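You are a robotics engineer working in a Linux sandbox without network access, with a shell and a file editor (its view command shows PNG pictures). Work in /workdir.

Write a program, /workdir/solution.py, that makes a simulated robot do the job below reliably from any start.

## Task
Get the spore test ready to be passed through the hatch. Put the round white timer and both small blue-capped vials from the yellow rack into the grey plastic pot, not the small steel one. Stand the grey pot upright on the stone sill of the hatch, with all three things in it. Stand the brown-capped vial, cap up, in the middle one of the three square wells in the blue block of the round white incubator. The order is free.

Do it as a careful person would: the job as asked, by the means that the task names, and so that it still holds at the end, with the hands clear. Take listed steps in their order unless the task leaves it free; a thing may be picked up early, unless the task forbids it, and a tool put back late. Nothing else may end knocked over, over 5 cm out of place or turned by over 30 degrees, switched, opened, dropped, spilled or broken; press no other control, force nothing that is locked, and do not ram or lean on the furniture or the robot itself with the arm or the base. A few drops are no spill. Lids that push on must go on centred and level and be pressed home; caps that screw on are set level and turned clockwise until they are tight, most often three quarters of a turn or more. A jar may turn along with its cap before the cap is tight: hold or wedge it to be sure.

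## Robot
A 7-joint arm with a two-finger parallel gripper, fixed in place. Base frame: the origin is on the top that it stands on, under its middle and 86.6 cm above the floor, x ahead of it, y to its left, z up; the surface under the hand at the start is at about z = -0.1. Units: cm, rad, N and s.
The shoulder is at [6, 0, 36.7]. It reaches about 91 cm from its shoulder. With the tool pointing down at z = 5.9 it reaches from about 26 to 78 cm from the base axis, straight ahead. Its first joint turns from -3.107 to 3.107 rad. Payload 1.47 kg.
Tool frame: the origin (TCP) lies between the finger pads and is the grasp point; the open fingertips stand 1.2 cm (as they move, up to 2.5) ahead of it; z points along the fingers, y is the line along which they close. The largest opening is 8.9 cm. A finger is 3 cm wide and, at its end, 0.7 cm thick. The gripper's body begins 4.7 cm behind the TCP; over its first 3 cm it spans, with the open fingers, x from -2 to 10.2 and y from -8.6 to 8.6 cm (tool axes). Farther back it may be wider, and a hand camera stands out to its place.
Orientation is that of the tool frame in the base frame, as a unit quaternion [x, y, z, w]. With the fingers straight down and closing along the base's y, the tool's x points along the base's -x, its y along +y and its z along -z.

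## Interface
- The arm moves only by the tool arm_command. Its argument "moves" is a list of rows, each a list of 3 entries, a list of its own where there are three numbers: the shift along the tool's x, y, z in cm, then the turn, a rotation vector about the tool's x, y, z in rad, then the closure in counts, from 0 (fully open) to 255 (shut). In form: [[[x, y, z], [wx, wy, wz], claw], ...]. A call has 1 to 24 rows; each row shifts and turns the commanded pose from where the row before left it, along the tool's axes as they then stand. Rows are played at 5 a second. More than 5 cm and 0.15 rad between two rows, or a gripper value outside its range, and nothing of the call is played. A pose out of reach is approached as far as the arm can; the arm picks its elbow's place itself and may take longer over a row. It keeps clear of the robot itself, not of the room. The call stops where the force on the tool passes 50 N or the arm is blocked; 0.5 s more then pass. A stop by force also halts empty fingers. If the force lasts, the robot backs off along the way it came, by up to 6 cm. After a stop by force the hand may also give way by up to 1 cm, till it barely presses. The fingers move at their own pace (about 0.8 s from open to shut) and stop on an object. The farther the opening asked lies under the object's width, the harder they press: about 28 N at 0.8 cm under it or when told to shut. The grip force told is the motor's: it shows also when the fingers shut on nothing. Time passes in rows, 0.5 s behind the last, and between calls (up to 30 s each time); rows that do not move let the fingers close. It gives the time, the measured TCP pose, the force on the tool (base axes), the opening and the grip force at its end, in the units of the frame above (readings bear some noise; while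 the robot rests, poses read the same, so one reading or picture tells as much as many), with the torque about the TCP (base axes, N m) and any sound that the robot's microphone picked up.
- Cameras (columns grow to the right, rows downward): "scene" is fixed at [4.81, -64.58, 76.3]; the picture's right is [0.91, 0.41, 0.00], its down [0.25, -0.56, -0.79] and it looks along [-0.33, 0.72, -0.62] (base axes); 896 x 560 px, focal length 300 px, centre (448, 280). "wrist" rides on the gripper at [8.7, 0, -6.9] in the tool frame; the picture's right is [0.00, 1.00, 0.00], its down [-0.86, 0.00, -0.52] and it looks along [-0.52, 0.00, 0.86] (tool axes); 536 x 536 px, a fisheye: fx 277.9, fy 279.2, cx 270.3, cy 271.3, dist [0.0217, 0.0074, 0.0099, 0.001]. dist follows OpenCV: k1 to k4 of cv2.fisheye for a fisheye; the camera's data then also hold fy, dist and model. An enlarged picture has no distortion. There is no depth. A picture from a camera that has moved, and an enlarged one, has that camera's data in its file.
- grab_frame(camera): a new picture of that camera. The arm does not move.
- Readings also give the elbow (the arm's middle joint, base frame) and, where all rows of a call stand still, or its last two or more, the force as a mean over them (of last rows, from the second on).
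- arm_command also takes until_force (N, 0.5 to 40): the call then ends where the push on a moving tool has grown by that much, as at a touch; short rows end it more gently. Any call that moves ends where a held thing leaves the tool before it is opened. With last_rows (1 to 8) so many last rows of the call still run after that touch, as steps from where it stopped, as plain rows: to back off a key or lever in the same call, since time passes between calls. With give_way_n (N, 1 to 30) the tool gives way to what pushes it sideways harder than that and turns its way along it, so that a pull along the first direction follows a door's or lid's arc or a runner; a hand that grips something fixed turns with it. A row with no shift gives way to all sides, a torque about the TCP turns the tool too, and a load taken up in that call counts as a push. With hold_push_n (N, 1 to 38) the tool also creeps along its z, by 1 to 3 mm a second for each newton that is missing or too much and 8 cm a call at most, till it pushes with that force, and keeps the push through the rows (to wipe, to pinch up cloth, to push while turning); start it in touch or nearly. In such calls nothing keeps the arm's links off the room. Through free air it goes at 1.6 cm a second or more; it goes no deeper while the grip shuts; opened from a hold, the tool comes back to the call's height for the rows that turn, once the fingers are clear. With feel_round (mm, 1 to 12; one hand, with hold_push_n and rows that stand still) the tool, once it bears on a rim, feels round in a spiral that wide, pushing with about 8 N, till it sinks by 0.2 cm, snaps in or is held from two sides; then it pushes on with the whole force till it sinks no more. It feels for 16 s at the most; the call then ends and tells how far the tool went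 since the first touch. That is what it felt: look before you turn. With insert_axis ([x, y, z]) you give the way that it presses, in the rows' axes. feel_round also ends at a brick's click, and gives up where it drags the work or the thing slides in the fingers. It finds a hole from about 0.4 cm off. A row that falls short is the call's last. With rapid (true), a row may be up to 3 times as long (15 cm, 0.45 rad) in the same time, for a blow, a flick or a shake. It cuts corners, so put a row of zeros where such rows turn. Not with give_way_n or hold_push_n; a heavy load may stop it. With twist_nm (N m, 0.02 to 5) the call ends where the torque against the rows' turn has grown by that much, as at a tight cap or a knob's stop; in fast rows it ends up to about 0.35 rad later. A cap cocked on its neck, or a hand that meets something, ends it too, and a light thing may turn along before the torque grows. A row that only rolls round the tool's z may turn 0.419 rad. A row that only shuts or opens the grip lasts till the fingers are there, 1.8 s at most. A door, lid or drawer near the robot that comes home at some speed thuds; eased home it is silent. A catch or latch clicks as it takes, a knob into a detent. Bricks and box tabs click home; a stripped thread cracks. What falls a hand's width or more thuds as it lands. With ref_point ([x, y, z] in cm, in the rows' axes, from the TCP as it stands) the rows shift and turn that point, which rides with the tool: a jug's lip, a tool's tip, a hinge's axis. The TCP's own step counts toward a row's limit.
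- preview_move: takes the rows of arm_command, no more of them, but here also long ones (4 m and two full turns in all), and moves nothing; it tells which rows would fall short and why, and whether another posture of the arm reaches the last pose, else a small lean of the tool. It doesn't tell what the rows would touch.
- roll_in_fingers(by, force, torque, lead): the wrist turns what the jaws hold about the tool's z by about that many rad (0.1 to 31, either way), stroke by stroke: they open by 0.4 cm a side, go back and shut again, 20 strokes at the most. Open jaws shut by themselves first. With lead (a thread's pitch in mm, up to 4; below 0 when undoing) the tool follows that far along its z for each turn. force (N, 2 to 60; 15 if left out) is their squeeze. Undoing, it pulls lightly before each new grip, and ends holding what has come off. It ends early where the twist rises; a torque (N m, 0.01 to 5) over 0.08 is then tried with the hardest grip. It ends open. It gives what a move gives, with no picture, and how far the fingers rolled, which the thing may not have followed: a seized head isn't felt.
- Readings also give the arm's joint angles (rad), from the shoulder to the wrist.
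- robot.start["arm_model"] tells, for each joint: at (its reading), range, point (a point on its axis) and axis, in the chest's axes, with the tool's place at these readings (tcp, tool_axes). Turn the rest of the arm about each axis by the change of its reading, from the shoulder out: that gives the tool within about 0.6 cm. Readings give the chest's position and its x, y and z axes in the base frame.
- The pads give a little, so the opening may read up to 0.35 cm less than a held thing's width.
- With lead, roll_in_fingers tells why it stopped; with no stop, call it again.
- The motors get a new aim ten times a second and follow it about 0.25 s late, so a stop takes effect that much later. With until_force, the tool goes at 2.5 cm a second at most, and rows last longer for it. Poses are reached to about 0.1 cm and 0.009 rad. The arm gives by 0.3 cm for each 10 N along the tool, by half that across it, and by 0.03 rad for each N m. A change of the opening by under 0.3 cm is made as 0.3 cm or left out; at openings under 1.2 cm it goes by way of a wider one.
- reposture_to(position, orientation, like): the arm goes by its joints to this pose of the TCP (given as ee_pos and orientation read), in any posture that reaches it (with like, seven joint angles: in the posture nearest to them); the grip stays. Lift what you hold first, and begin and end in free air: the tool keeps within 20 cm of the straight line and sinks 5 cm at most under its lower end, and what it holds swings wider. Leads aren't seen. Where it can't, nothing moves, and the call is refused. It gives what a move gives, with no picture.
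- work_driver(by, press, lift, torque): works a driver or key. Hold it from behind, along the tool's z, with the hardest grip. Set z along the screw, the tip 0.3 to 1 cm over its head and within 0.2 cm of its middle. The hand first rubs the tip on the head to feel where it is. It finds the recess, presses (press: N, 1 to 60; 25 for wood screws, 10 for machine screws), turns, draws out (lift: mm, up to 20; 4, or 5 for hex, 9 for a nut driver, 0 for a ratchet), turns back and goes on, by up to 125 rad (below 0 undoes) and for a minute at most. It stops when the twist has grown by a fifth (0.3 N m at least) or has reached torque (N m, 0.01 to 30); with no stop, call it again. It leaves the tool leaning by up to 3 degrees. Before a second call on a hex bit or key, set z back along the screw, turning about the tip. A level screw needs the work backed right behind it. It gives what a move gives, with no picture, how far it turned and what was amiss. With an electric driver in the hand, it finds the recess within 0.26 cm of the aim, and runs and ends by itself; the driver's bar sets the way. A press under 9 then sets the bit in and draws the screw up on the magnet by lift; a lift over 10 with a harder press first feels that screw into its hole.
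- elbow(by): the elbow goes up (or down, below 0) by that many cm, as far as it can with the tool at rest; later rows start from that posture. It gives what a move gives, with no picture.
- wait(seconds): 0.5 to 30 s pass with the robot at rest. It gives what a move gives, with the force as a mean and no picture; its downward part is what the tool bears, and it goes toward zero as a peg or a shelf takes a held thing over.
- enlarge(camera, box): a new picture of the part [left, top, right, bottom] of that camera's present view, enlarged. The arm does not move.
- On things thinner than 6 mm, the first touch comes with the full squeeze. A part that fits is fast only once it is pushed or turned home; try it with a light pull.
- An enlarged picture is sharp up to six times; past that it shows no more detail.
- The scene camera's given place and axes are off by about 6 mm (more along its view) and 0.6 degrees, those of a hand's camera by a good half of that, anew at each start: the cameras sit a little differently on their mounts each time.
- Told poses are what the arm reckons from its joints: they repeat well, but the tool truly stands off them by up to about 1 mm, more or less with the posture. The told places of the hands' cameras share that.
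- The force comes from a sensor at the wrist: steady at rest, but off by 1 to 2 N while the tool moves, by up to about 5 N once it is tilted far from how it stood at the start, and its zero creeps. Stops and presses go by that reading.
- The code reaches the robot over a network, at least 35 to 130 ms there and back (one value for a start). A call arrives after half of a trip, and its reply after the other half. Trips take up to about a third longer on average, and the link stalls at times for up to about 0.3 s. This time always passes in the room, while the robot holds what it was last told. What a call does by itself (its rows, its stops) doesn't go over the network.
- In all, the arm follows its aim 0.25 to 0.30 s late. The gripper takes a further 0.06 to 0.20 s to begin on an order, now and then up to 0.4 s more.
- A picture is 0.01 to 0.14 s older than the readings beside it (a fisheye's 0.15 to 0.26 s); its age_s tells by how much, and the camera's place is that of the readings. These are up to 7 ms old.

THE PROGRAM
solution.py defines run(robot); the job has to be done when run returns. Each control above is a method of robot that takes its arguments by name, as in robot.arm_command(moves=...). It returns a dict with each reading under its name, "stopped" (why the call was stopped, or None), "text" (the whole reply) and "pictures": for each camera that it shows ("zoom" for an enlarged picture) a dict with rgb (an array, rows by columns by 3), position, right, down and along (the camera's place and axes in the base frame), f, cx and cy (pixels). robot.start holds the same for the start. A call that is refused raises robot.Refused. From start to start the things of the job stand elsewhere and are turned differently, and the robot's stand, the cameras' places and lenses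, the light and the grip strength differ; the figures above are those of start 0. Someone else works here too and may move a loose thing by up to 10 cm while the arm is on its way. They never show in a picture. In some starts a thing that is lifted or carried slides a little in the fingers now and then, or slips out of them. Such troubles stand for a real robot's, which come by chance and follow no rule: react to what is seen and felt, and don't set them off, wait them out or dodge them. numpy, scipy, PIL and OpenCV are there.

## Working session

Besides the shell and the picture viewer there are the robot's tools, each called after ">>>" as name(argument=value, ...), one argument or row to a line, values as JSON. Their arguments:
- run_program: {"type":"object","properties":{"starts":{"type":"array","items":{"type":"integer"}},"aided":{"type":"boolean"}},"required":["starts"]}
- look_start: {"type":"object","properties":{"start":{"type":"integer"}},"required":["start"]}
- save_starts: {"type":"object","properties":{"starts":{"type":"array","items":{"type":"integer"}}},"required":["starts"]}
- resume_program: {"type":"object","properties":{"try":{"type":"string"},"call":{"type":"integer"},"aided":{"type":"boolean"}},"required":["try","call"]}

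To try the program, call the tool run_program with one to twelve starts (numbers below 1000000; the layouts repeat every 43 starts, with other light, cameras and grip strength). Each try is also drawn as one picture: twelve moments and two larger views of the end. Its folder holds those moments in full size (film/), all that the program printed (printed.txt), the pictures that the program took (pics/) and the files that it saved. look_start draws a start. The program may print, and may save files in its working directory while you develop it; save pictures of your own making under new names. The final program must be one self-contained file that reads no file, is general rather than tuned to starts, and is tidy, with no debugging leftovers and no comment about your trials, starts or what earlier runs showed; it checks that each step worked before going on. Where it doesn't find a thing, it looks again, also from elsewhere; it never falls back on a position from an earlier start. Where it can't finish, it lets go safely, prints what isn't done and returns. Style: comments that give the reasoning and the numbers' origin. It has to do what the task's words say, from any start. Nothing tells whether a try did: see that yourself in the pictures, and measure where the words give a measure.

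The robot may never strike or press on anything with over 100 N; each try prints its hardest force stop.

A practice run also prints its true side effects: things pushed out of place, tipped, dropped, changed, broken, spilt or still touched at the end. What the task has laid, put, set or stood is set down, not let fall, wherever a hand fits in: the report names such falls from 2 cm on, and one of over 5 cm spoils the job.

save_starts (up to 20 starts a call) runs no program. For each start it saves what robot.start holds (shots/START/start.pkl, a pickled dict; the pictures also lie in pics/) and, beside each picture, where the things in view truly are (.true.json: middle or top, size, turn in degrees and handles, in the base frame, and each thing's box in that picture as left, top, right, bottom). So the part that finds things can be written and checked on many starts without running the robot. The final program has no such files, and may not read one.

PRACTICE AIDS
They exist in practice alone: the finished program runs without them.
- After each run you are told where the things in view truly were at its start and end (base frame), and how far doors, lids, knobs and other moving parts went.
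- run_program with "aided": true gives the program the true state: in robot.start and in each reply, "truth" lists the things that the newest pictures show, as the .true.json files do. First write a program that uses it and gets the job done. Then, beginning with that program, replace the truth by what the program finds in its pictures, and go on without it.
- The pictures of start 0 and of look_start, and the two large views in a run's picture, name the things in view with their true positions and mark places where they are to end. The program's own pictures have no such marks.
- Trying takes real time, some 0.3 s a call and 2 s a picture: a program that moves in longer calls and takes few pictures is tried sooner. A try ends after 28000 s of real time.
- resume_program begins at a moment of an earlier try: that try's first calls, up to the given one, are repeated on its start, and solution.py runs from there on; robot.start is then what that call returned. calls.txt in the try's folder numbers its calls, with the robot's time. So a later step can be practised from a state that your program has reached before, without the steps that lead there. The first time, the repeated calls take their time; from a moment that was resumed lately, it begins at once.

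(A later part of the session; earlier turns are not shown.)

View /workdir/dev/m1.png

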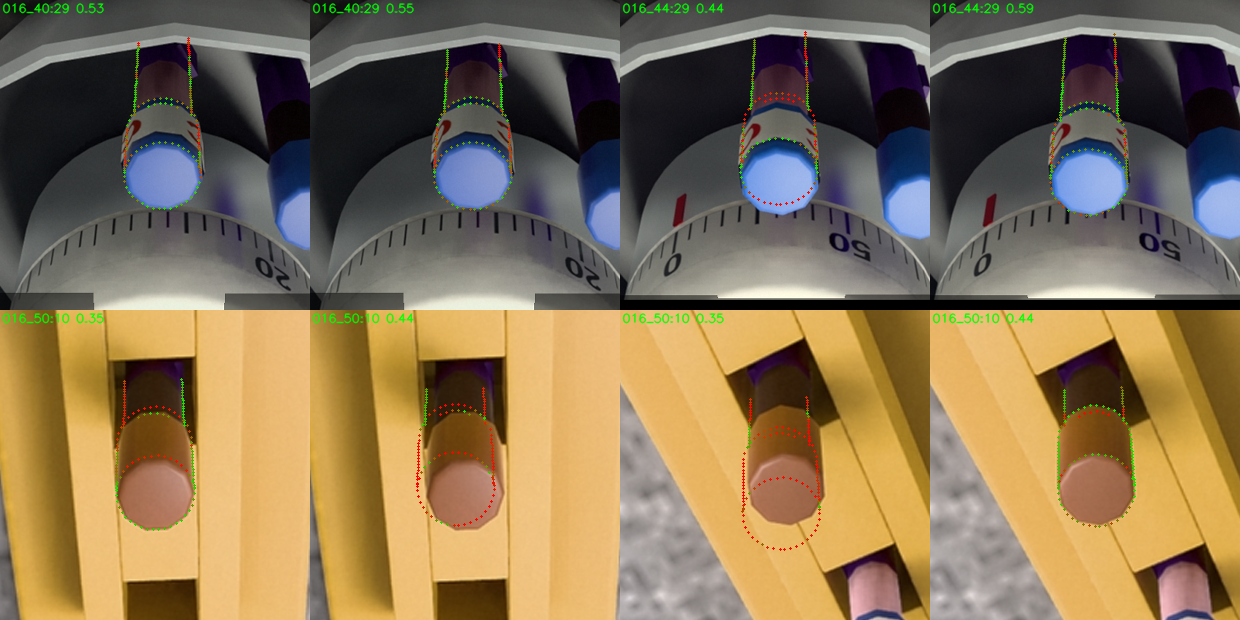

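```bash
cd /workdir && wc -l src/*.py && cat src/00_head.py src/10_arm.py src/15_things.py
```

```text
   71 src/00_head.py
  144 src/10_arm.py
  246 src/15_things.py
  163 src/20_hand.py
  145 src/30_view.py
  101 src/35_room.py
   91 src/38_fit.py
   92 src/40_find.py
   38 src/45_round.py
  403 src/50_job.py
 1494 total
"""Get the spore test ready for the hatch.

All lengths are in cm and all angles in rad, in the robot's base frame.
"""
import contextlib
import itertools
from collections import Counter, namedtuple

import cv2
import numpy as np
from scipy.ndimage import gaussian_filter1d
from scipy.optimize import least_squares
from scipy.sparse.csgraph import dijkstra
from scipy.spatial.transform import Rotation

UP = np.array([0.0, 0.0, 1.0])

# Sizes of the things, triangulated from enlarged pictures.  Heights count from the foot.
POT_RIM, POT_FOOT, POT_HEIGHT = 6.15, 4.88, 6.02        # outer radii, and the height
POT_WALL, POT_FLOOR = 0.45, 0.35                        # thicknesses, as the fingers feel them
POT_SLOPE = (POT_RIM - POT_FOOT) / POT_HEIGHT
TIMER_RADIUS, TIMER_HEIGHT = 3.1, 6.15
VIAL_LENGTH, CAP_LENGTH, CAP_RADIUS, TUBE_RADIUS = 5.6, 1.6, 0.6, 0.5
RACK_LENGTH, RACK_WIDTH, RACK_BAR, RACK_TOP, RACK_FLOOR = 26.0, 6.4, 2.7, 3.0, 0.6
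RACK_HOLES = 4.2 * (np.arange(6) - 2.5)
BLOCK_LENGTH, BLOCK_WIDTH, BLOCK_TOP, WELL_FLOOR = 7.65, 2.48, 7.0, 4.0
WELL_SIDE, WELL_PITCH = 1.48, 2.6
INCUBATOR_RADIUS = 6.2

# The hatch: heights above the counter, depths from the sill's front edge.
SILL_HEIGHT, SILL_DEPTH, SPLASHBACK, COUNTER_DEPTH = 7.8, 20.3, 2.0, 62.0
HATCH_WIDTH, SASH_HEIGHT, END_WALL = 84.0, 53.5, 52.0
WALL_END = (4.4, -0.7)                                  # where the wall's foot ends, from the jamb


class Trouble(Exception):
    """A step didn't work out; the job looks again and takes it up anew."""


def unit(v):
    return np.asarray(v, float) / np.linalg.norm(v, axis=-1, keepdims=True)


def heading(angle):
    """Level unit vector(s) at this azimuth."""
    angle = np.asarray(angle, float)
    return np.stack([np.cos(angle), np.sin(angle), np.zeros_like(angle)], -1)


def azimuth(v):
    return np.arctan2(v[..., 1], v[..., 0])


def wrap(angle):
    return (angle + np.pi) % (2 * np.pi) - np.pi


def turn(rotation_vector):
    return Rotation.from_rotvec(rotation_vector).as_matrix()


def frame(axis, side):
    """Right-handed axes with z along `axis` and y as near to `side` as can be."""
    x = unit(np.cross(side, axis))
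    return np.column_stack([x, np.cross(axis, x), axis])


def tool_axes(facing, tilt=0.0, lean=0.0):
    """Fingers down and the camera toward azimuth `facing`.  `tilt` swings the fingertips toward
    the camera's side, `lean` swings them along the line on which they close."""
    return Rotation.from_euler("ZYX", [facing, -tilt, np.pi + lean]).as_matrix()


# ---------------------------------------------------------------------------- the arm's shape

CAMERA = np.array([8.7, 0.0, -6.9])                     # the hand camera, in the tool's frame


def fingertip(opening):
    """How far the fingertips stand ahead of the TCP: 1.2 open, 2.5 shut, on 5.5 cm cranks."""
    return np.sqrt(5.5 ** 2 - (opening / 2 - 0.9) ** 2) - 3.0


def hand_balls(opening):
    """The hand as rows of (x, y, z, radius, room wanted round it), in the tool's frame."""
    balls = []
    # A finger is 3 cm wide; it is 0.7 thick at its end and thickens toward the knuckle.
    for back, thick in ((0, 0.7), (1.2, 0.7), (2.4, 1.1), (3.5, 1.6), (4.6, 2.6), (6.0, 4.1)):
        for x, y, side in itertools.product((-1.5, 0, 1.5), (0, thick), (-1, 1)):
            balls.append((x, side * (opening / 2 + y), fingertip(opening) - back, 0, 0.5))
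    for y in (-3.2, 0, 3.2):
        balls += [(0, y, -6.7, 2.1, 1.0), (0, 0.6 * y, -10.5, 3.3, 1.5)]           # body
    balls += [(0, y, -7.0, 1.5, 1.0) for y in (-opening / 2 - 2.7, opening / 2 + 2.7)]  # knuckles
    balls += [(8.7, 0, -7.0, 2.4, 1.5), (6.2, 0, -10.5, 1.2, 1.5),                 # camera, strut
              (-4.2, 0, -11.5, 2.4, 1.5)]                                          # box at the back
    return np.array(balls, float)


class Arm:
    """Kinematics, for many postures at once, from the model that the robot gives."""

    def __init__(self, start):
        model = start["arm_model"]
        chest, axes = np.array(start["chest position"]), np.array(start["chest axes"])
        self.rest, self.range = np.array(model["at"]), np.array(model["range"])
        self.points = np.array(model["point"]) @ axes + chest
        self.axes = unit(np.array(model["axis"]) @ axes)
        self.tcp = np.array(model["tcp"]) @ axes + chest
        self.tool = Rotation.from_matrix((np.array(model["tool_axes"]) @ axes).T).as_matrix()
        self.shoulder = self.points[0]

    def forward(self, q):
        """TCP, tool axes, and a point and the axis of every joint, for postures q (n, 7)."""
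        axes, shift = np.tile(np.eye(3), (len(q), 1, 1)), np.zeros((len(q), 3))
        points, lines = [], []
        for point, axis, angle in zip(self.points, self.axes, (q - self.rest).T):
            points.append(axes @ point + shift)
            lines.append(axes @ axis)
            axes = axes @ turn(np.outer(angle, axis))
            shift = points[-1] - axes @ point
        return axes @ self.tcp + shift, axes @ self.tool, np.stack(points, 1), np.stack(lines, 1)

    def solve(self, place, axes, seed=None):
        """Postures with the elbow up for these poses, and whether each is comfortably reached."""
        if seed is None:
            bearing = azimuth(place - self.shoulder)
            seed = np.tile([0, 0.3, 0, 2.3, 0, 0.5, 0], (len(place), 1))
            seed[:, 0] = bearing
            seed[:, 6] = wrap(bearing - azimuth(np.cross(UP, axes[:, :, 1])))
        q = seed.copy()
        # The spare freedom goes to keeping joints 3 and 5 near zero: the arm stays in one
        # upright plane, and its elbow away from the hatch.
        pull = np.array([0, 0, 1.0, 0, 0.1, 0, 0])
        for _ in range(30):
            tcp, tool, points, lines = self.forward(q)
            twist = Rotation.from_matrix(axes @ tool.transpose(0, 2, 1)).as_rotvec()
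            miss = np.hstack([place - tcp, 20 * twist])         # 20 cm weigh as much as a radian
            jacobian = np.concatenate([np.cross(lines, tcp[:, None] - points), 20 * lines], 2)
            step = np.linalg.solve(jacobian @ jacobian.transpose(0, 2, 1) + np.diag(pull + 0.3),
                                   jacobian @ miss[..., None] - (pull * q)[..., None])[..., 0]
            size = np.abs(step).max(1, keepdims=True)
            if size.max() < 2e-3:
                break
            q = np.clip(q + step * 0.4 / np.maximum(size, 0.4), *self.range.T)
        spare = np.minimum(q - self.range[:, 0], self.range[:, 1] - q).min(1)
        # The arm is stretched out when joint 4 reads 0.4.
        return q, (np.linalg.norm(miss, axis=1) < 0.2) & (spare > 0.06) & (q[:, 3] > 0.65)

    def balls(self, q, hand):
        """The moving parts of the robot as balls: centres (n, m, 3), radii and room wanted."""
        tcp, tool, points, lines = self.forward(q)
        links = [(points[:, 2] - s * lines[:, 2], 6.5) for s in (0, 8)]              # upper arm
        links += [(points[:, 3] + s * lines[:, 3], 5.5) for s in (-4.5, 4.5)]        # elbow
        links += [(points[:, 4] - s * lines[:, 4], 5.3) for s in range(5, 36, 5)]    # forearm
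        links += [(points[:, 5] + s * lines[:, 5], 4.5) for s in (-3, 3)]            # wrist
        links += [(points[:, 6] - s * lines[:, 6], 4.2) for s in (0, 5, 10.5)]       # flange
        centres = np.concatenate([tcp[:, None] + hand[:, :3] @ tool.transpose(0, 2, 1),
                                  np.stack([centre for centre, _ in links], 1)], 1)
        return (centres, np.r_[hand[:, 3], [radius for _, radius in links]],
                np.r_[hand[:, 4], np.full(len(links), 3.0)])


# ---------------------------------------------------------------------------- what is in the way
# An obstacle is a function that gives the distance of points from it (below 0 inside).

def corner_distance(beyond):
    return np.linalg.norm(np.maximum(beyond, 0), axis=-1) + np.minimum(beyond.max(-1), 0)


def box(low, high, origin=(0, 0, 0), yaw=0.0):
    middle, half = np.add(high, low) / 2, np.subtract(high, low) / 2
    axes = turn(yaw * UP)
    return lambda p: corner_distance(np.abs((p - origin) @ axes - middle) - half)


def post(top, radius):
    """An upright cylinder that ends at the point `top`."""
    return lambda p: corner_distance(np.stack(
        [np.linalg.norm(p[..., :2] - top[:2], axis=-1) - radius, p[..., 2] - top[2]], -1))


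# The robot's own stand, in the base frame: the plate, the foot under it, the column and the mast.
STAND = [box((-24, -13.2, 7.0), (13.8, 21.7, 10.0)), post(np.array([0, 0, 7.0]), 12.5),
         post(np.array([6, 0, 11.0]), 6.4), post(np.array([6, 0, 30.0]), 4.8),
         post(np.array([-17, 14, 150.0]), 4.5)]


class Hatch:
    """`corner` lies on the counter's level, under the sill's front edge at the right-hand jamb.
    The hatch's own x runs along the wall to the right, its y into the hatch."""

    def __init__(self, corner, yaw):
        self.corner, self.yaw, self.axes = corner, yaw, turn(yaw * UP)

    def inward(self, p):
        return (p - self.corner) @ self.axes

    def outward(self, p):
        return np.asarray(p, float) @ self.axes.T + self.corner

    def bears(self, pot):
        x, y, z = self.inward(pot.foot)
        return (pot.axis[2] > 0.99 and abs(z - SILL_HEIGHT) < 1
                and -HATCH_WIDTH + 8 < x < -8 and POT_FOOT + 2 < y < SILL_DEPTH - POT_FOOT)

    def obstacles(self):
        # The counter is told half a centimetre low, as fingertips must come close to it.
        far = 200
        return [box(low, high, self.corner, self.yaw) for low, high in (
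            ((-far, -far, -far), (far, far, -0.5)),
            ((-far, -SPLASHBACK, -far), (far, SILL_DEPTH, SILL_HEIGHT)),
            ((0, 0, -far), (far, SILL_DEPTH, far)),
            ((-far, 0, -far), (-HATCH_WIDTH, SILL_DEPTH, far)),
            ((-far, 1, SASH_HEIGHT), (far, 8, far)),
            ((END_WALL, -far, -far), (far, 0, far)))]


# ---------------------------------------------------------------------------- the things

# How a thing sits in the fingers: its foot and its axis in the tool's frame, the way by which the
# empty fingers leave it, the openings to take, hold and let go with, and what speaks against it.
Grip = namedtuple("Grip", "foot axis way opening closed release cost")
BACK = np.array([0.0, 0.0, -1.0])


def tilted(tilt):
    """Where "up" is in the tool's frame when the tool is tilted by so much."""
    return np.array([np.sin(tilt), 0.0, -np.cos(tilt)])


class Thing:
    """A round thing, placed by the middle of its underside and the direction of its axis."""

    name = ""
    profile = np.zeros((0, 2))      # (height, radius) along its outside
    width = (0, 0)                  # the least and most that the opening reads with it in the grip
    creases = ()                    # the corners of the profile that show as a line all round
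    skin = None                     # its telling look, if any, and at which (height, radius)
    least = (0.42, 0.0)             # the least scores for outline and skin at which it counts as seen
    close_up = None                 # the width of an enlarged picture of it, if it needs one

    def __init__(self, foot, axis=UP):
        self.foot, self.axis = np.array(foot, float), unit(axis)

    def placed(self, foot, axis=UP):
        return type(self)(foot, axis)

    def at(self, height):
        return self.foot + np.multiply.outer(height, self.axis)

    @property
    def middle(self):
        return self.at(self.profile[-1, 0] / 2)

    @property
    def lies(self):
        return self.axis[2] < 0.8

    @property
    def axes(self):
        return frame(self.axis, np.cross(UP, self.axis) + [0, 1e-6, 0])

    def polar(self, p):
        """How far points lie along the axis, and how far from it."""
        height = (p - self.foot) @ self.axis
        return height, np.linalg.norm(p - self.at(height), axis=-1)

    def rings(self, profile=None, count=16):
        round_it = heading(np.arange(count) * 2 * np.pi / count) @ self.axes.T
        return np.vstack([self.at(height) + radius * round_it
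                          for height, radius in (self.profile if profile is None else profile)])

    def skin_points(self):
        return self.rings(self.skin[1], 8)

    def distance(self, p):
        height, out = self.polar(p)
        return corner_distance(np.stack([out - np.interp(height, *self.profile.T),
                                         np.maximum(-height, height - self.profile[-1, 0])], -1))

    def moved(self, shift, swing):
        """Turned about its middle by the rotation vector `swing`, and shifted."""
        swing = turn(swing)
        return self.placed(self.middle + shift + swing @ (self.foot - self.middle), swing @ self.axis)

    def outline(self, eye):
        """Evenly spaced points on the edges that show from `eye`, the direction in which the edge
        runs at each, and the spacing."""
        spacing = self.profile[:, 1].max() / 6
        corners = np.vstack([(0, 0), self.profile, (self.profile[-1, 0], 0)])
        local = (eye - self.foot) @ self.axes
        axes = self.axes @ turn(azimuth(local) * UP)
        # Each band between two corners faces the eye up to some angle on either side.
        rise, growth = np.diff(corners, axis=0).T + [[1e-9], [0]]
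        flush = corners[:-1, 1] + growth / rise * (local[2] - corners[:-1, 0])
        facing = np.arccos(np.clip(flush / (np.hypot(*local[:2]) + 1e-9), -1, 1))
        points, runs = [], []
        for k, (height, radius) in enumerate(self.profile):
            first = 0 if k in self.creases else facing[k:k + 2].min()
            arc = np.arange(first + spacing / radius / 2, facing[k:k + 2].max(), spacing / radius)
            points.append(radius * heading(np.r_[arc, -arc]) + height * UP)
            runs.append(heading(np.r_[arc, -arc] + np.pi / 2))
            if 0 < facing[k + 1] < np.pi:
                shares = np.arange(spacing / 2, rise[k + 1], spacing)[:, None] / rise[k + 1]
                for side in heading([facing[k + 1], -facing[k + 1]]):
                    run = growth[k + 1] * side + rise[k + 1] * UP
                    points.append(radius * side + height * UP + shares * run)
                    runs.append(unit(run) + 0 * shares)
        return self.foot + np.vstack(points) @ axes.T, np.vstack(runs) @ axes.T, spacing

    def tool_poses(self, grip, count=24):
        """The poses of the tool that hold it so: the grip may turn round the thing's axis."""
        spins = turn(np.outer(np.arange(count) * 2 * np.pi / count, UP))
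        axes = self.axes @ spins @ frame(grip.axis, [0, 1, 0]).T
        return self.foot - axes @ grip.foot, axes


class Vial(Thing):
    profile = np.array([(0, TUBE_RADIUS), (VIAL_LENGTH - CAP_LENGTH, TUBE_RADIUS),
                        (VIAL_LENGTH - CAP_LENGTH, CAP_RADIUS), (VIAL_LENGTH, CAP_RADIUS)])
    width, creases, close_up, least = (0.7, 1.5), (2, 3), 7, (0.33, 0.3)
    tilts, depth, release = (), 0, 0

    @classmethod
    def under(cls, cap, axis):
        return cls(cap - (VIAL_LENGTH - CAP_LENGTH / 2) * unit(axis), axis)

    @property
    def cap(self):
        return self.at(VIAL_LENGTH - CAP_LENGTH / 2)

    def grips(self):
        # Asking for 0.6 under the cap's width squeezes with about 17 N, not the full 28.
        tip = fingertip(2 * CAP_RADIUS)
        if self.lies:
            # Across the cap with the pads' lowest corner 0.15 above the counter, and aslant, so
            # that a quarter turn stands the vial up with the hand still above it.
            for tilt, cost in ((1.1, 0), (1.3, 0.1), (-0.8, 0.1)):
                corner = np.array([1.5 * np.sign(tilt), 0, tip])
                cap = corner + 0.42 * tilted(tilt - np.sign(tilt) * np.pi / 2)
                yield Grip(cap - (VIAL_LENGTH - 0.8) * tilted(tilt), tilted(tilt), 6 * BACK, 2.4, 0.6, 2.6, cost)
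        else:
            # The fingertips end `depth` under the top of the cap, near their lower corner.
            for rank, tilt in enumerate(self.tilts):
                foot = np.array([-1.1 * np.sin(tilt), 0, tip]) - (VIAL_LENGTH - self.depth) * tilted(tilt)
                yield Grip(foot, tilted(tilt), 6 * tilted(tilt), 3.0, 0.6, self.release, 0.03 * rank)


class BlueVial(Vial):
    """Held high up and let go narrowly: beside the timer the pot is hardly wider than the fingers."""
    name, skin = "blue-capped vial", ("blue", [(VIAL_LENGTH - 0.1, 0.3)])
    tilts, depth, release = (0.3, 0.0, 0.6, 0.9, -0.3), 1.15, 1.65


class BrownVial(Vial):
    """The incubator may stand so far off that only a tilted hand reaches it."""
    name, skin = "brown-capped vial", ("brown", [(VIAL_LENGTH - 0.3, 0.3)])
    tilts, depth, release = (0.7, 0.85, 0.55, 1.0, 0.3), 1.5, 2.2


class Timer(Thing):
    name, skin = "timer", ("white", [(4.3, 1.2), (5.0, 2.0), (5.8, 1.2)])
    profile = np.array([(0, 3.0), (3.5, TIMER_RADIUS), (5.45, 3.02), (TIMER_HEIGHT, 1.8)])
    width, creases = (5.6, 6.7), (1,)

    def grips(self):
        # The pads reach down onto the grey base, so that they don't turn the dial.  The timer sits
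        # off their middle: it can then stand at one side of the pot while they stay clear of it.
        tip = fingertip(2 * TIMER_RADIUS)
        if self.lies:
            yield Grip(np.array([0, 0, tip - 0.5]) - 1.9 * tilted(1.0), tilted(1.0), 8 * BACK, 8.0, 0, 7.5, 0)
            return
        for tilt, aside in itertools.product((0, 0.2, -0.2, -0.35), (0.7, -0.7)):
            foot = np.array([aside, 0, tip]) - (2.0 + 1.5 * abs(np.sin(tilt)) + aside * np.sin(tilt)) * tilted(tilt)
            yield Grip(foot, tilted(tilt), 7.5 * tilted(tilt), 8.0, 0, 6.8, 0.6 * abs(tilt))


class Pot(Thing):
    name = "grey pot"
    profile = np.array([(0, POT_FOOT), (POT_HEIGHT, POT_RIM)])
    width, creases = (0.1, 1.3), (1,)

    def distance(self, p):
        """From its wall, thickened outward so that it can't slip between a finger's test points."""
        height, out = self.polar(p)
        out = out - np.interp(height, *self.profile.T) + POT_WALL
        return corner_distance(np.stack([np.maximum(-out, out - 1.5),
                                         np.maximum(-height, height - POT_HEIGHT)], -1))

    def holds(self, point):
        height, out = self.polar(point)
        return -2 < height < POT_HEIGHT + 0.5 and out < np.interp(height, *self.profile.T)

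    def grips(self):
        # It is wider than the hand opens, so the fingers pinch its wall, 2.6 deep and along its slope.
        lean = np.arctan(POT_SLOPE)
        for tilt, side in itertools.product((0, 0.25, -0.25), (1, -1)):
            skew = turn([0, -tilt, 0])
            axis = skew @ [0, -side * np.sin(lean), -np.cos(lean)]
            outward = skew @ [0, side * np.cos(lean), -np.sin(lean)]
            foot = -0.1 * UP - (POT_RIM - 0.2) * outward - POT_HEIGHT * axis
            yield Grip(foot, axis, 6 * BACK, 2.0, 0, 2.0, abs(tilt))


class SteelPot(Thing):
    name = "steel pot"
    profile = np.array([(0, 2.9), (4.35, 3.8)])
    creases = (1,)


class Rack:
    """`middle` is that of its top, `yaw` its direction."""

    def __init__(self, middle, yaw):
        self.middle, self.yaw = middle, yaw

    def distance(self, p):
        """From its narrow bar with the holes, or from its wide foot."""
        return np.minimum(*(box((-RACK_LENGTH / 2, -width / 2, -RACK_TOP), (RACK_LENGTH / 2, width / 2, top),
                                self.middle, self.yaw)(p)
                            for width, top in ((RACK_BAR, 0), (RACK_WIDTH, RACK_FLOOR - RACK_TOP - 0.5))))


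class Block:
    """The incubator's blue block: `foot` is the floor of its middle well, `yaw` its direction."""

    name, skin, close_up, least = "incubator", ("blue",), 12, (0.45, 0.6)

    def __init__(self, foot, yaw):
        self.foot, self.yaw = foot, yaw

    @property
    def middle(self):
        return self.foot + (BLOCK_TOP - WELL_FLOOR) * UP

    def distance(self, p):
        return post(self.middle, INCUBATOR_RADIUS)(p)

    def holds(self, vial):
        # The well lets a vial lean by 13 degrees at most, which puts its cap 0.9 off the middle.
        off = vial.cap - vial.placed(self.foot).cap
        return np.linalg.norm(off[:2]) < 1.1 and abs(off[2]) < 0.9 and not vial.lies

    def skin_points(self):
        spots = itertools.product(WELL_PITCH * np.arange(-1, 1.5, 0.5), (-1, 1), [0])
        return self.middle + np.array(list(spots)) @ turn(self.yaw * UP).T

    def moved(self, shift, swing):
        return Block(self.foot + shift, self.yaw + swing[2])

    def outline(self, eye):
        """The edges of its top and of the three wells, like Thing.outline."""
        spacing, points, runs = 0.2, [], []
        for middle, size in [(0, (BLOCK_LENGTH, BLOCK_WIDTH))] + [(k * WELL_PITCH, (WELL_SIDE,) * 2) for k in (-1, 0, 1)]:
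            for k, side in itertools.product((0, 1), (-0.5, 0.5)):
                run, across = np.eye(3)[[k, 1 - k]]
                steps = np.linspace(spacing - size[k] / 2, size[k] / 2 - spacing, int(size[k] / spacing))[:, None]
                points.append([middle, 0, 0] + side * size[1 - k] * across + steps * run)
                runs.append(run + 0 * steps)
        axes = turn(self.yaw * UP)
        return self.middle + np.vstack(points) @ axes.T, np.vstack(runs) @ axes.T, spacing
```

```bash
cd /workdir && cat src/20_hand.py src/30_view.py src/35_room.py
```

```text
# ---------------------------------------------------------------------------- moving

WIDE_OPEN = 8.88
NO_LOAD = np.zeros((0, 5))
LEAST_ROOM = 0.0
Way = namedtuple("Way", "index stops axes posture merit")


def tightness(centres, radii, wanted, obstacles):
    """For each set of balls, the narrowest gap as a share of the room wanted there (at most 1)."""
    gap = np.min([distance(centres) for distance in obstacles], 0) - radii
    return np.minimum((gap / wanted).min(-1), 1)


class Hand:
    """Long moves go by the joints along a checked route, short ones in straight rows."""

    def __init__(self, robot):
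        self.robot, self.arm = robot, Arm(robot.start)
        self.reading = robot.start
        self.place, self.axes = self.measured()         # the pose last commanded
        self.claw = 0
        self.load = NO_LOAD                             # the held thing as balls, in the tool's frame
        self.level = None                               # the tool's direction that must stay upright

    def measured(self):
        return (np.array(self.reading["ee_pos"]),
                Rotation.from_quat(self.reading["orientation"]).as_matrix())

    @property
    def opening(self):
        return self.reading["opening"]

    @property
    def posture(self):
        return np.array(self.reading["joint angles"])

    def note(self, reply, place, axes):
        """Keeps the readings; gives the reason if the move was cut short."""
        self.reading = reply
        self.place, self.axes = self.measured() if reply["stopped"] else (place, axes)
        return reply["stopped"]

    def settle(self):
        """The arm follows 0.3 s late and a picture is up to 0.26 s old: let both catch up."""
        self.reading = self.robot.wait(seconds=0.5)

    def grip(self, opening):
        claw, self.claw = self.claw, int(round(np.clip((WIDE_OPEN - opening) / WIDE_OPEN, 0, 1) * 255))
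        if claw != self.claw:
            self.note(self.robot.arm_command(moves=[[[0, 0, 0], [0, 0, 0], self.claw]]), self.place, self.axes)

    def slide(self, place, axes=None, speed=8.0, **limits):
        """A straight line at `speed` cm/s.  Gives the reason if it was cut short."""
        place, axes = np.array(place, float), self.axes if axes is None else axes
        shift, swing = place - self.place, Rotation.from_matrix(self.axes.T @ axes).as_rotvec()
        count = int(max(1, np.ceil(np.linalg.norm(shift) * 5 / speed), np.ceil(np.linalg.norm(swing) / 0.08)))
        for first in range(0, count, 24):               # five rows a second, 24 to a call
            rows, at, held = [], self.place, self.axes
            for _ in range(min(24, count - first)):
                rows.append([(shift @ held / count).tolist(), (swing / count).tolist(), self.claw])
                at, held = at + shift / count, held @ turn(swing / count)
            stopped = self.note(self.robot.arm_command(moves=rows, **limits), at, held)
            if stopped:
                return stopped
        return None

    def room(self, q, obstacles, opening, load):
        return tightness(*self.arm.balls(q, np.vstack([hand_balls(opening), load])), obstacles)

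    def best_way(self, stops, axes, cost, obstacles, opening, load=NO_LOAD):
        """Picks one of n ways of straight lines through `stops` (n, k, 3), each with the tool's
        axes (n, 3, 3) fixed.  Gives None if none is in reach and free."""
        # The hand's place is known without the posture, so it sorts out most ways cheaply.
        balls = np.vstack([hand_balls(opening), load])
        lowest = stops[np.arange(len(stops)), stops[..., 2].argmin(1)]
        room = tightness(lowest[:, None] + balls[:, :3] @ axes.transpose(0, 2, 1), *balls[:, 3:].T, obstacles)
        live = np.argsort(cost - room)[:160]
        live = live[room[live] > LEAST_ROOM]
        first = q = None
        for k in range(stops.shape[1]):
            if not len(live):
                return None
            goal, reached = self.arm.solve(stops[live, k], axes[live], q)
            if q is None:
                first = q = goal
            for share in np.linspace(0.2, 1, 5) if k else [1]:
                room[live] = np.minimum(room[live], self.room(q + share * (goal - q), obstacles, opening, load))
            good = reached & (np.abs(goal - q).max(1) < 0.9) & (room[live] > LEAST_ROOM)
            live, first, q = live[good], first[good], goal[good]
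        if not len(live):
            return None
        # Liked best: the arm in one upright plane, and a wrist that needn't turn far.
        merit = (room[live] - cost[live] - np.abs(first) @ [0, 0, 0.2, 0, 0.1, 0, 0.02]
                 - 0.01 * np.abs(first - self.posture).sum(1))
        best = merit.argmax()
        return Way(live[best], stops[live[best]], axes[live[best]], first[best], merit[best])

    def route(self, goal, obstacles):
        """Postures that lead to `goal`, for a move that runs evenly in all joints between them."""
        start = self.posture
        bases = start + np.linspace(0, 1, 4)[:, None] * (goal - start)
        tcp, tool, _, _ = self.arm.forward(bases)
        if self.level is not None:
            tool = turn(np.cross(tool @ self.level, UP)) @ tool
        tcp[:, 2] = max(tcp[0, 2], tcp[-1, 2])
        outward = heading(azimuth(tcp - self.arm.shoulder))
        offsets = list(itertools.product((0, 4, 9), (0, -16, -8, 8)))
        vias, reached = self.arm.solve(np.vstack([tcp + up * UP + out * outward for up, out in offsets]),
                                       np.tile(tool, (len(offsets), 1, 1)), np.tile(bases, (len(offsets), 1)))
        nodes = np.vstack([start, goal, vias[reached]])
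        at_nodes = self.room(nodes, obstacles, self.opening, self.load)
        keep = (at_nodes > 0.3) | (np.arange(len(nodes)) < 2)
        nodes, at_nodes = nodes[keep], at_nodes[keep]
        span = np.linalg.norm((nodes[:, None] - nodes) * [1, 1, 1, 1, 0.5, 0.5, 0.3], axis=-1)
        cost, checked = span + 0.4, set()
        while True:                                     # legs are only checked once they look best
            total, before = dijkstra(cost, indices=0, return_predecessors=True)
            if not total[1] < 500:
                return []
            path = [1]
            while path[0] != 0:
                path.insert(0, before[path[0]])
            fresh = [leg for leg in zip(path, path[1:]) if leg not in checked]
            if not fresh:
                return nodes[path[1:]]
            for a, b in fresh:
                q = nodes[a] + np.linspace(0, 1, int(8 + 50 * span[a, b]))[:, None] * (nodes[b] - nodes[a])
                room = self.room(q, obstacles, self.opening, self.load).min()
                cost[a, b] += 10 * (1 - room) + 1000 * (room < min(0.3, at_nodes[[a, b]].min() - 0.1))
                if self.level is not None:
                    slant = np.arccos(np.clip((self.arm.forward(q)[1] @ self.level)[:, 2], -1, 1))
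                    cost[a, b] += 40 * max(0, slant.max() - 0.08)
                checked.add((a, b))

    def swing(self, q, pose=None, splits=3):
        """Evenly in all joints to the posture q, in which the tool has `pose`.  The robot only
        keeps to that way while the tool sinks by under 5 cm and strays by under 20, so a leg that
        comes near those limits, or is refused, is taken in halves."""
        shares = np.linspace(0, 1, 21)[:, None]
        postures = self.posture + shares * (q - self.posture)
        path, tools, _, _ = self.arm.forward(postures)
        place, axes = pose or (path[-1], tools[-1])
        stray = np.linalg.norm(path - path[0] - shares * (path[-1] - path[0]), axis=1).max()
        reply = None
        if not splits or (stray < 15 and path[:, 2].min() > path[[0, -1], 2].min() - 3.5):
            with contextlib.suppress(self.robot.Refused):
                reply = self.robot.reposture_to(position=place.tolist(), like=q.tolist(),
                                                orientation=Rotation.from_matrix(axes).as_quat().tolist())
        if reply is None and splits:
            self.swing(postures[10], None, splits - 1)
            self.swing(q, pose, splits - 1)
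        elif reply is None or self.note(reply, place, axes):
            raise Trouble(f"a move didn't get there ({reply['stopped'] if reply else 'refused'})")

    def travel(self, way, obstacles):
        """To the first stop of `way`.  Tells whether there was a route."""
        route = self.route(way.posture, obstacles)
        for k, via in enumerate(route, 1):
            self.swing(via, (way.stops[0], way.axes) if k == len(route) else None)
        return len(route) > 0


# ---------------------------------------------------------------------------- pictures

def blur(image, sigma):
    return cv2.GaussianBlur(image, (0, 0), sigma)


class View:
    """A picture with its camera.  `fix` corrects the camera's told place and axes (three shifts
    and three turns along its own axes); `screens` are convex sets of points that block the sight."""

    def __init__(self, picture, fix=np.zeros(6), screens=()):
        self.rgb = picture["rgb"]
        self.focal = np.array([picture["f"], picture.get("fy", picture["f"])])
        self.centre = np.array([picture["cx"], picture["cy"]]) - 0.5    # told from a pixel's corner
        self.bend = np.r_[1, picture["dist"]] if picture.get("model") == "fisheye" else None
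        self.told_place = np.array(picture["position"], float)
        self.told_axes = Rotation.from_matrix(
            np.column_stack([picture["right"], picture["down"], picture["along"]])).as_matrix()
        self.correct(fix)

        clear = np.ones(self.rgb.shape[:2], np.uint8)
        if self.bend is not None:                       # the fisheye's corners are dark
            rows, columns = np.indices(clear.shape)
            clear[np.hypot(columns - self.centre[0], rows - self.centre[1]) > 1.14 * self.focal[0]] = 0
        for points in screens:
            outline = np.clip(self.project(points), -1e4, 1e4).astype(np.int32)
            cv2.fillConvexPoly(clear, cv2.convexHull(outline), 0)
        self.clear = cv2.erode(clear, np.ones((5, 5)), borderValue=0).astype(np.float32)

        # In logarithms, shade is a shift of all three colours, and a colour cast a shift of each.
        # Most of any picture here is grey stone, so its paler pixels give the cast.
        self.colour = np.log(self.rgb.astype(np.float32) + 8)
        self.glare = self.rgb.max(-1) > 245
        tint = (self.colour - self.colour.mean(-1, keepdims=True))[(self.clear > 0) & ~self.glare][::15]
        pale = tint[np.ptp(tint, axis=1) < 0.45]
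        if len(pale) > 100:
            self.colour -= np.median(pale, 0)
        self.shade = self.colour.mean(-1)
        self.smooth = blur(self.rgb.astype(np.float32), 0.6)
        self.masks = {"clear": self.clear}

    def correct(self, fix):
        self.place = self.told_place + self.told_axes @ fix[:3]
        self.axes = self.told_axes @ turn(fix[3:6])

    def mask(self, look):
        """Where the picture has this look, from 0 to 1; 0 where the hand hides it."""
        if look not in self.masks:
            self.masks[look] = self.find(look) * self.clear
        return self.masks[look]

    def find(self, look):
        if look == "plain":                             # against the speckled stone's roughness
            fine = blur(np.abs(blur(self.shade, 0.9) - blur(self.shade, 2.5)), 1.2)
            rough = cv2.medianBlur(np.uint8(np.minimum(2000 * fine, 255)), 7).astype(np.float32)
            return np.clip(2 - 3 * rough / max(np.median(rough[self.clear > 0]), 1), 0, 1)
        # Colours go by the log ratios of red, green and blue.  The share of red over green in
        # the warmth is about 0.2 on the rack and 0.5 on the brown cap; the vials' brown middles
        # are far darker than that cap.
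        red, green, blue = cv2.split(blur(self.colour, 0.7))
        warm, light = red - blue, self.shade - np.median(self.shade[self.clear > 0])
        depth = np.where(self.glare, 0.55, 1)           # overexposure washes colours out
        if look == "yellow":
            return (green - blue > 0.55) & (red - green > -0.1) & (red - green < 0.33 * warm)
        if look == "brown":
            return (warm > 0.4 * depth) & (red - green > 0.32 * warm) & (red - green < 0.8 * warm) & (light > -1.1)
        if look == "blue":
            return (warm < -0.55 * depth) & (red - green < 0.2 * warm)
        if look == "purple":
            return (red - green > 0.15) & (blue - green > 0.35)
        return self.mask("plain") * (light > 0.1) * (np.abs(warm) < 0.35)       # white

    def bent(self, angle):
        return angle * np.polynomial.polynomial.polyval(angle ** 2, self.bend)

    def project(self, points):
        seen = (points - self.place) @ self.axes
        if self.bend is None:
            scale = 1 / np.maximum(seen[..., 2], 1e-3)
        else:
            aside = np.maximum(np.hypot(seen[..., 0], seen[..., 1]), 1e-9)
            scale = self.bent(np.arctan2(aside, seen[..., 2])) / aside
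        return seen[..., :2] * scale[..., None] * self.focal + self.centre

    def rays(self, pixels):
        flat = (pixels - self.centre) / self.focal
        if self.bend is not None:
            aside = np.maximum(np.linalg.norm(flat, axis=-1, keepdims=True), 1e-9)
            angles = np.linspace(0, 1.5, 500)
            flat = flat * np.tan(np.interp(aside, self.bent(angles), angles)) / aside
        return unit(np.concatenate([flat, np.ones_like(flat[..., :1])], -1)) @ self.axes.T

    def onto(self, pixels, height):
        """Where the rays of these pixels meet the level plane at `height`."""
        rays = self.rays(pixels)
        return self.place + rays * (height - self.place[2]) / np.minimum(rays[..., 2:], -1e-3)

    def sample(self, points, *images):
        """The images' values where the points (rows, columns, 3) show; 0 outside the picture."""
        pixels = np.clip(self.project(points), -9, 9999).astype(np.float32)
        return [cv2.remap(image, pixels, None, cv2.INTER_LINEAR) for image in images]


def hand_screens(opening):
    """What the hand hides from its own camera, as convex sets of points in the tool's frame."""
    half, tip = opening / 2, fingertip(opening)
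    finger = [(half - 0.1, tip + 0.1), (half + 0.9, tip + 0.1), (half + 1.4, tip - 3.6), (half - 0.1, tip - 3.6)]
    linkage = [(half - 0.1, tip - 3.0), (half + 1.6, tip - 3.0), (half + 3.8, tip - 6.0), (5.5, -8), (0.8, -5)]
    parts = [[(x, side * y, z) for x in (-1.6, 1.6) for y, z in part]
             for part in (finger, linkage) for side in (-1, 1)]
    body = [(x, y, z) for x, z in ((2.1, -4.7), (2.1, -8), (-2, -4.7)) for y in np.linspace(-5, 5, 7)]
    return [np.array(part, float) for part in parts + [body]]


class Eyes:
    def __init__(self, robot, hand):
        self.robot, self.hand = robot, hand
        self.fix = np.zeros(6)
        self.first, self.first_pose = View(robot.start["pictures"]["wrist"]), hand.measured()

    def view(self, picture, screens):
        place, axes = self.hand.measured()
        return View(picture, self.fix, [place + part @ axes.T for part in hand_screens(self.hand.opening)]
                    + list(screens))

    def snap(self, screens=()):
        self.hand.settle()
        return self.view(self.robot.grab_frame(camera="wrist")["pictures"]["wrist"], screens)

    def zoom(self, point, size, screens=()):
        """An enlarged picture, `size` cm wide at `point`."""
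        self.hand.settle()
        place, axes = self.hand.measured()
        # The camera rides on the hand, so the first picture tells where in it the point shows.
        same = self.first_pose[0] + self.first_pose[1] @ ((point - place) @ axes)
        half = np.clip(self.first.focal[0] * size / 2 / np.linalg.norm(same - self.first.place), 45, 200)
        middle = np.clip(self.first.project(same), half, np.array(self.first.rgb.shape[1::-1]) - half)
        reply = self.robot.enlarge(camera="wrist", box=[int(v) for v in np.r_[middle - half, middle + half]])
        return self.view(reply["pictures"]["zoom"], screens)

    def look(self, point, size, screens=()):
        """Enlarging pays only for small things: a wide box comes out coarser than the fisheye."""
        return self.zoom(point, size, screens) if size else self.snap(screens)


# ---------------------------------------------------------------------------- finding the room

def level_grid(low, high, step, height):
    x, y = np.meshgrid(np.arange(low[0], high[0], step), np.arange(low[1], high[1], step))
    return np.dstack([x, y, np.full_like(x, height)])


def stone_matches(views, counter):
    """Spots of the counter's speckle that two views share, as rows of (view, view, pixel, pixel).
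    Laid onto the counter, the views differ only by small shifts."""
    step, half, reach = 0.1, 20, 14                     # patches of 4 cm, sought within 1.4 cm
    middle = np.mean([view.place for view in views], 0)
    grid = level_grid(middle - 36, middle + 36, step, counter)
    plans = []
    for view in views:
        shade, clear = view.sample(grid, view.shade, view.clear)
        steep = unit(view.place - grid)[..., 2] > 0.55
        coarse = np.abs(blur(shade, 3) - blur(shade, 8))
        even = coarse < 6 * np.median(coarse[steep & (clear > 0.9)])     # no edge of a thing
        usable = cv2.erode(np.uint8(steep & even & (clear > 0.9)), np.ones((2 * half + 1,) * 2), borderValue=0)
        plans.append((np.clip(blur(shade, 1) - blur(shade, 4), -0.12, 0.12), usable))

    def patch(image, row, column, size):
        return image[row - size:row + size + 1, column - size:column + size + 1]

    def vertex(before, at, after):
        return (before - after) / (2 * (before - 2 * at + after) - 1e-9)

    found, spots = [], range(half + reach, len(grid) - half - reach - 1, 35)
    for (a, (plan_a, usable_a)), (b, (plan_b, usable_b)) in itertools.combinations(enumerate(plans), 2):
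        for row, column in itertools.product(spots, spots):
            if usable_a[row, column] and usable_b[row, column]:
                match = cv2.matchTemplate(patch(plan_b, row, column, half + reach),
                                          patch(plan_a, row, column, half), cv2.TM_CCOEFF_NORMED)
                _, best, _, (x, y) = cv2.minMaxLoc(match)
                if best > 0.55 and 0 < x < 2 * reach and 0 < y < 2 * reach:
                    shift = np.array([x - reach + vertex(*match[y, x - 1:x + 2]),
                                      y - reach + vertex(*match[y - 1:y + 2, x]), 0])
                    spot = grid[row, column]
                    found.append([a, b, *views[a].project(spot), *views[b].project(spot + step * shift)])
    return np.array(found)


def calibrate(views):
    """The hand camera's true mount (see View.correct) and the counter's height: those for which
    all views put each speckle in the same place.  Gives None if the views share too few."""
    # Each view has a small error of its own, as the tool stands up to 1 mm off its told pose.
    own_error = np.array([0.04, 0.04, 0.04, 0.002, 0.002, 0.002])
    height = np.mean([view.place[2] for view in views])
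    guess = np.zeros(7 + 6 * len(views))                # the robot stands on the counter
    for _ in range(2):
        matches = stone_matches(views, guess[6])
        if len(matches) < 40:
            return None
        which = matches[:, :2].astype(int)
        sights = np.array([[views[k].rays(pixel) @ views[k].axes for k, pixel in zip(pair, row[2:].reshape(2, 2))]
                           for pair, row in zip(which, matches)])

        def misses(guess):
            for view, own in zip(views, guess[7:].reshape(-1, 6)):
                view.correct(guess[:6] + own * own_error)
            places = np.array([view.place for view in views])[which]
            rays = (np.array([view.axes for view in views])[which] @ sights[..., None])[..., 0]
            spots = places + rays * (guess[6] - places[..., 2:]) / rays[..., 2:]
            apart = (spots[:, 0] - spots[:, 1])[:, :2] / (height - guess[6])
            return np.r_[apart.ravel() / 0.002, 0.5 * guess[7:]]        # a match is good to 0.001 rad

        guess = least_squares(misses, guess, loss="cauchy", x_scale="jac").x
        misses(guess)
    return guess[:6], guess[6]


def find_hatch(views, counter, bearing):
    """At the sill's height the pale wall meets the dark splashback in one straight line, from the
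    room's corner to the hatch.  Its direction and its end place the hatch."""
    step, size = 0.25, 640
    middle = np.mean([view.place for view in views], 0)
    grid = level_grid(middle - size * step / 2, middle + size * step / 2 - 1e-6, step, counter + SILL_HEIGHT)
    rise, count = np.zeros((2, size, size), np.float32), 0.5
    for view in views:
        shade, clear = view.sample(grid, view.shade, view.clear)
        clear = cv2.erode(clear, np.ones((9, 9)))
        wall, = view.sample(grid + 2.5 * UP, view.mask("plain"))
        rise += clear * wall * np.tanh(np.array(np.gradient(blur(shade, 2))) / 0.1)     # a step of about 0.5
        count = count + clear
    rise /= count

    # The line is there along the wall and missing along the sill.
    along = np.arange(-12, END_WALL - 4, step)
    pattern = np.float32([np.where(along > WALL_END[0], 1, -1) / (along > WALL_END[0]).sum()])
    best, best_score = None, 0.2
    for yaw in bearing + np.arange(-0.7, 0.7, 0.007):
        warp = cv2.getRotationMatrix2D((size / 2, size / 2), np.degrees(yaw), 1)
        across = cv2.warpAffine(cv2.addWeighted(rise[0], np.cos(yaw), rise[1], -np.sin(yaw), 0), warp, (size, size))
        _, score, _, (x, y) = cv2.minMaxLoc(cv2.matchTemplate(np.maximum(across, 0), pattern, cv2.TM_CCORR))
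        if score > best_score:
            corner = [(x - size / 2) * step - along[0], (y - size / 2) * step - WALL_END[1], 0]
            best, best_score = Hatch(np.r_[middle[:2], counter] + turn(yaw * UP) @ corner, yaw), score
    return best
```

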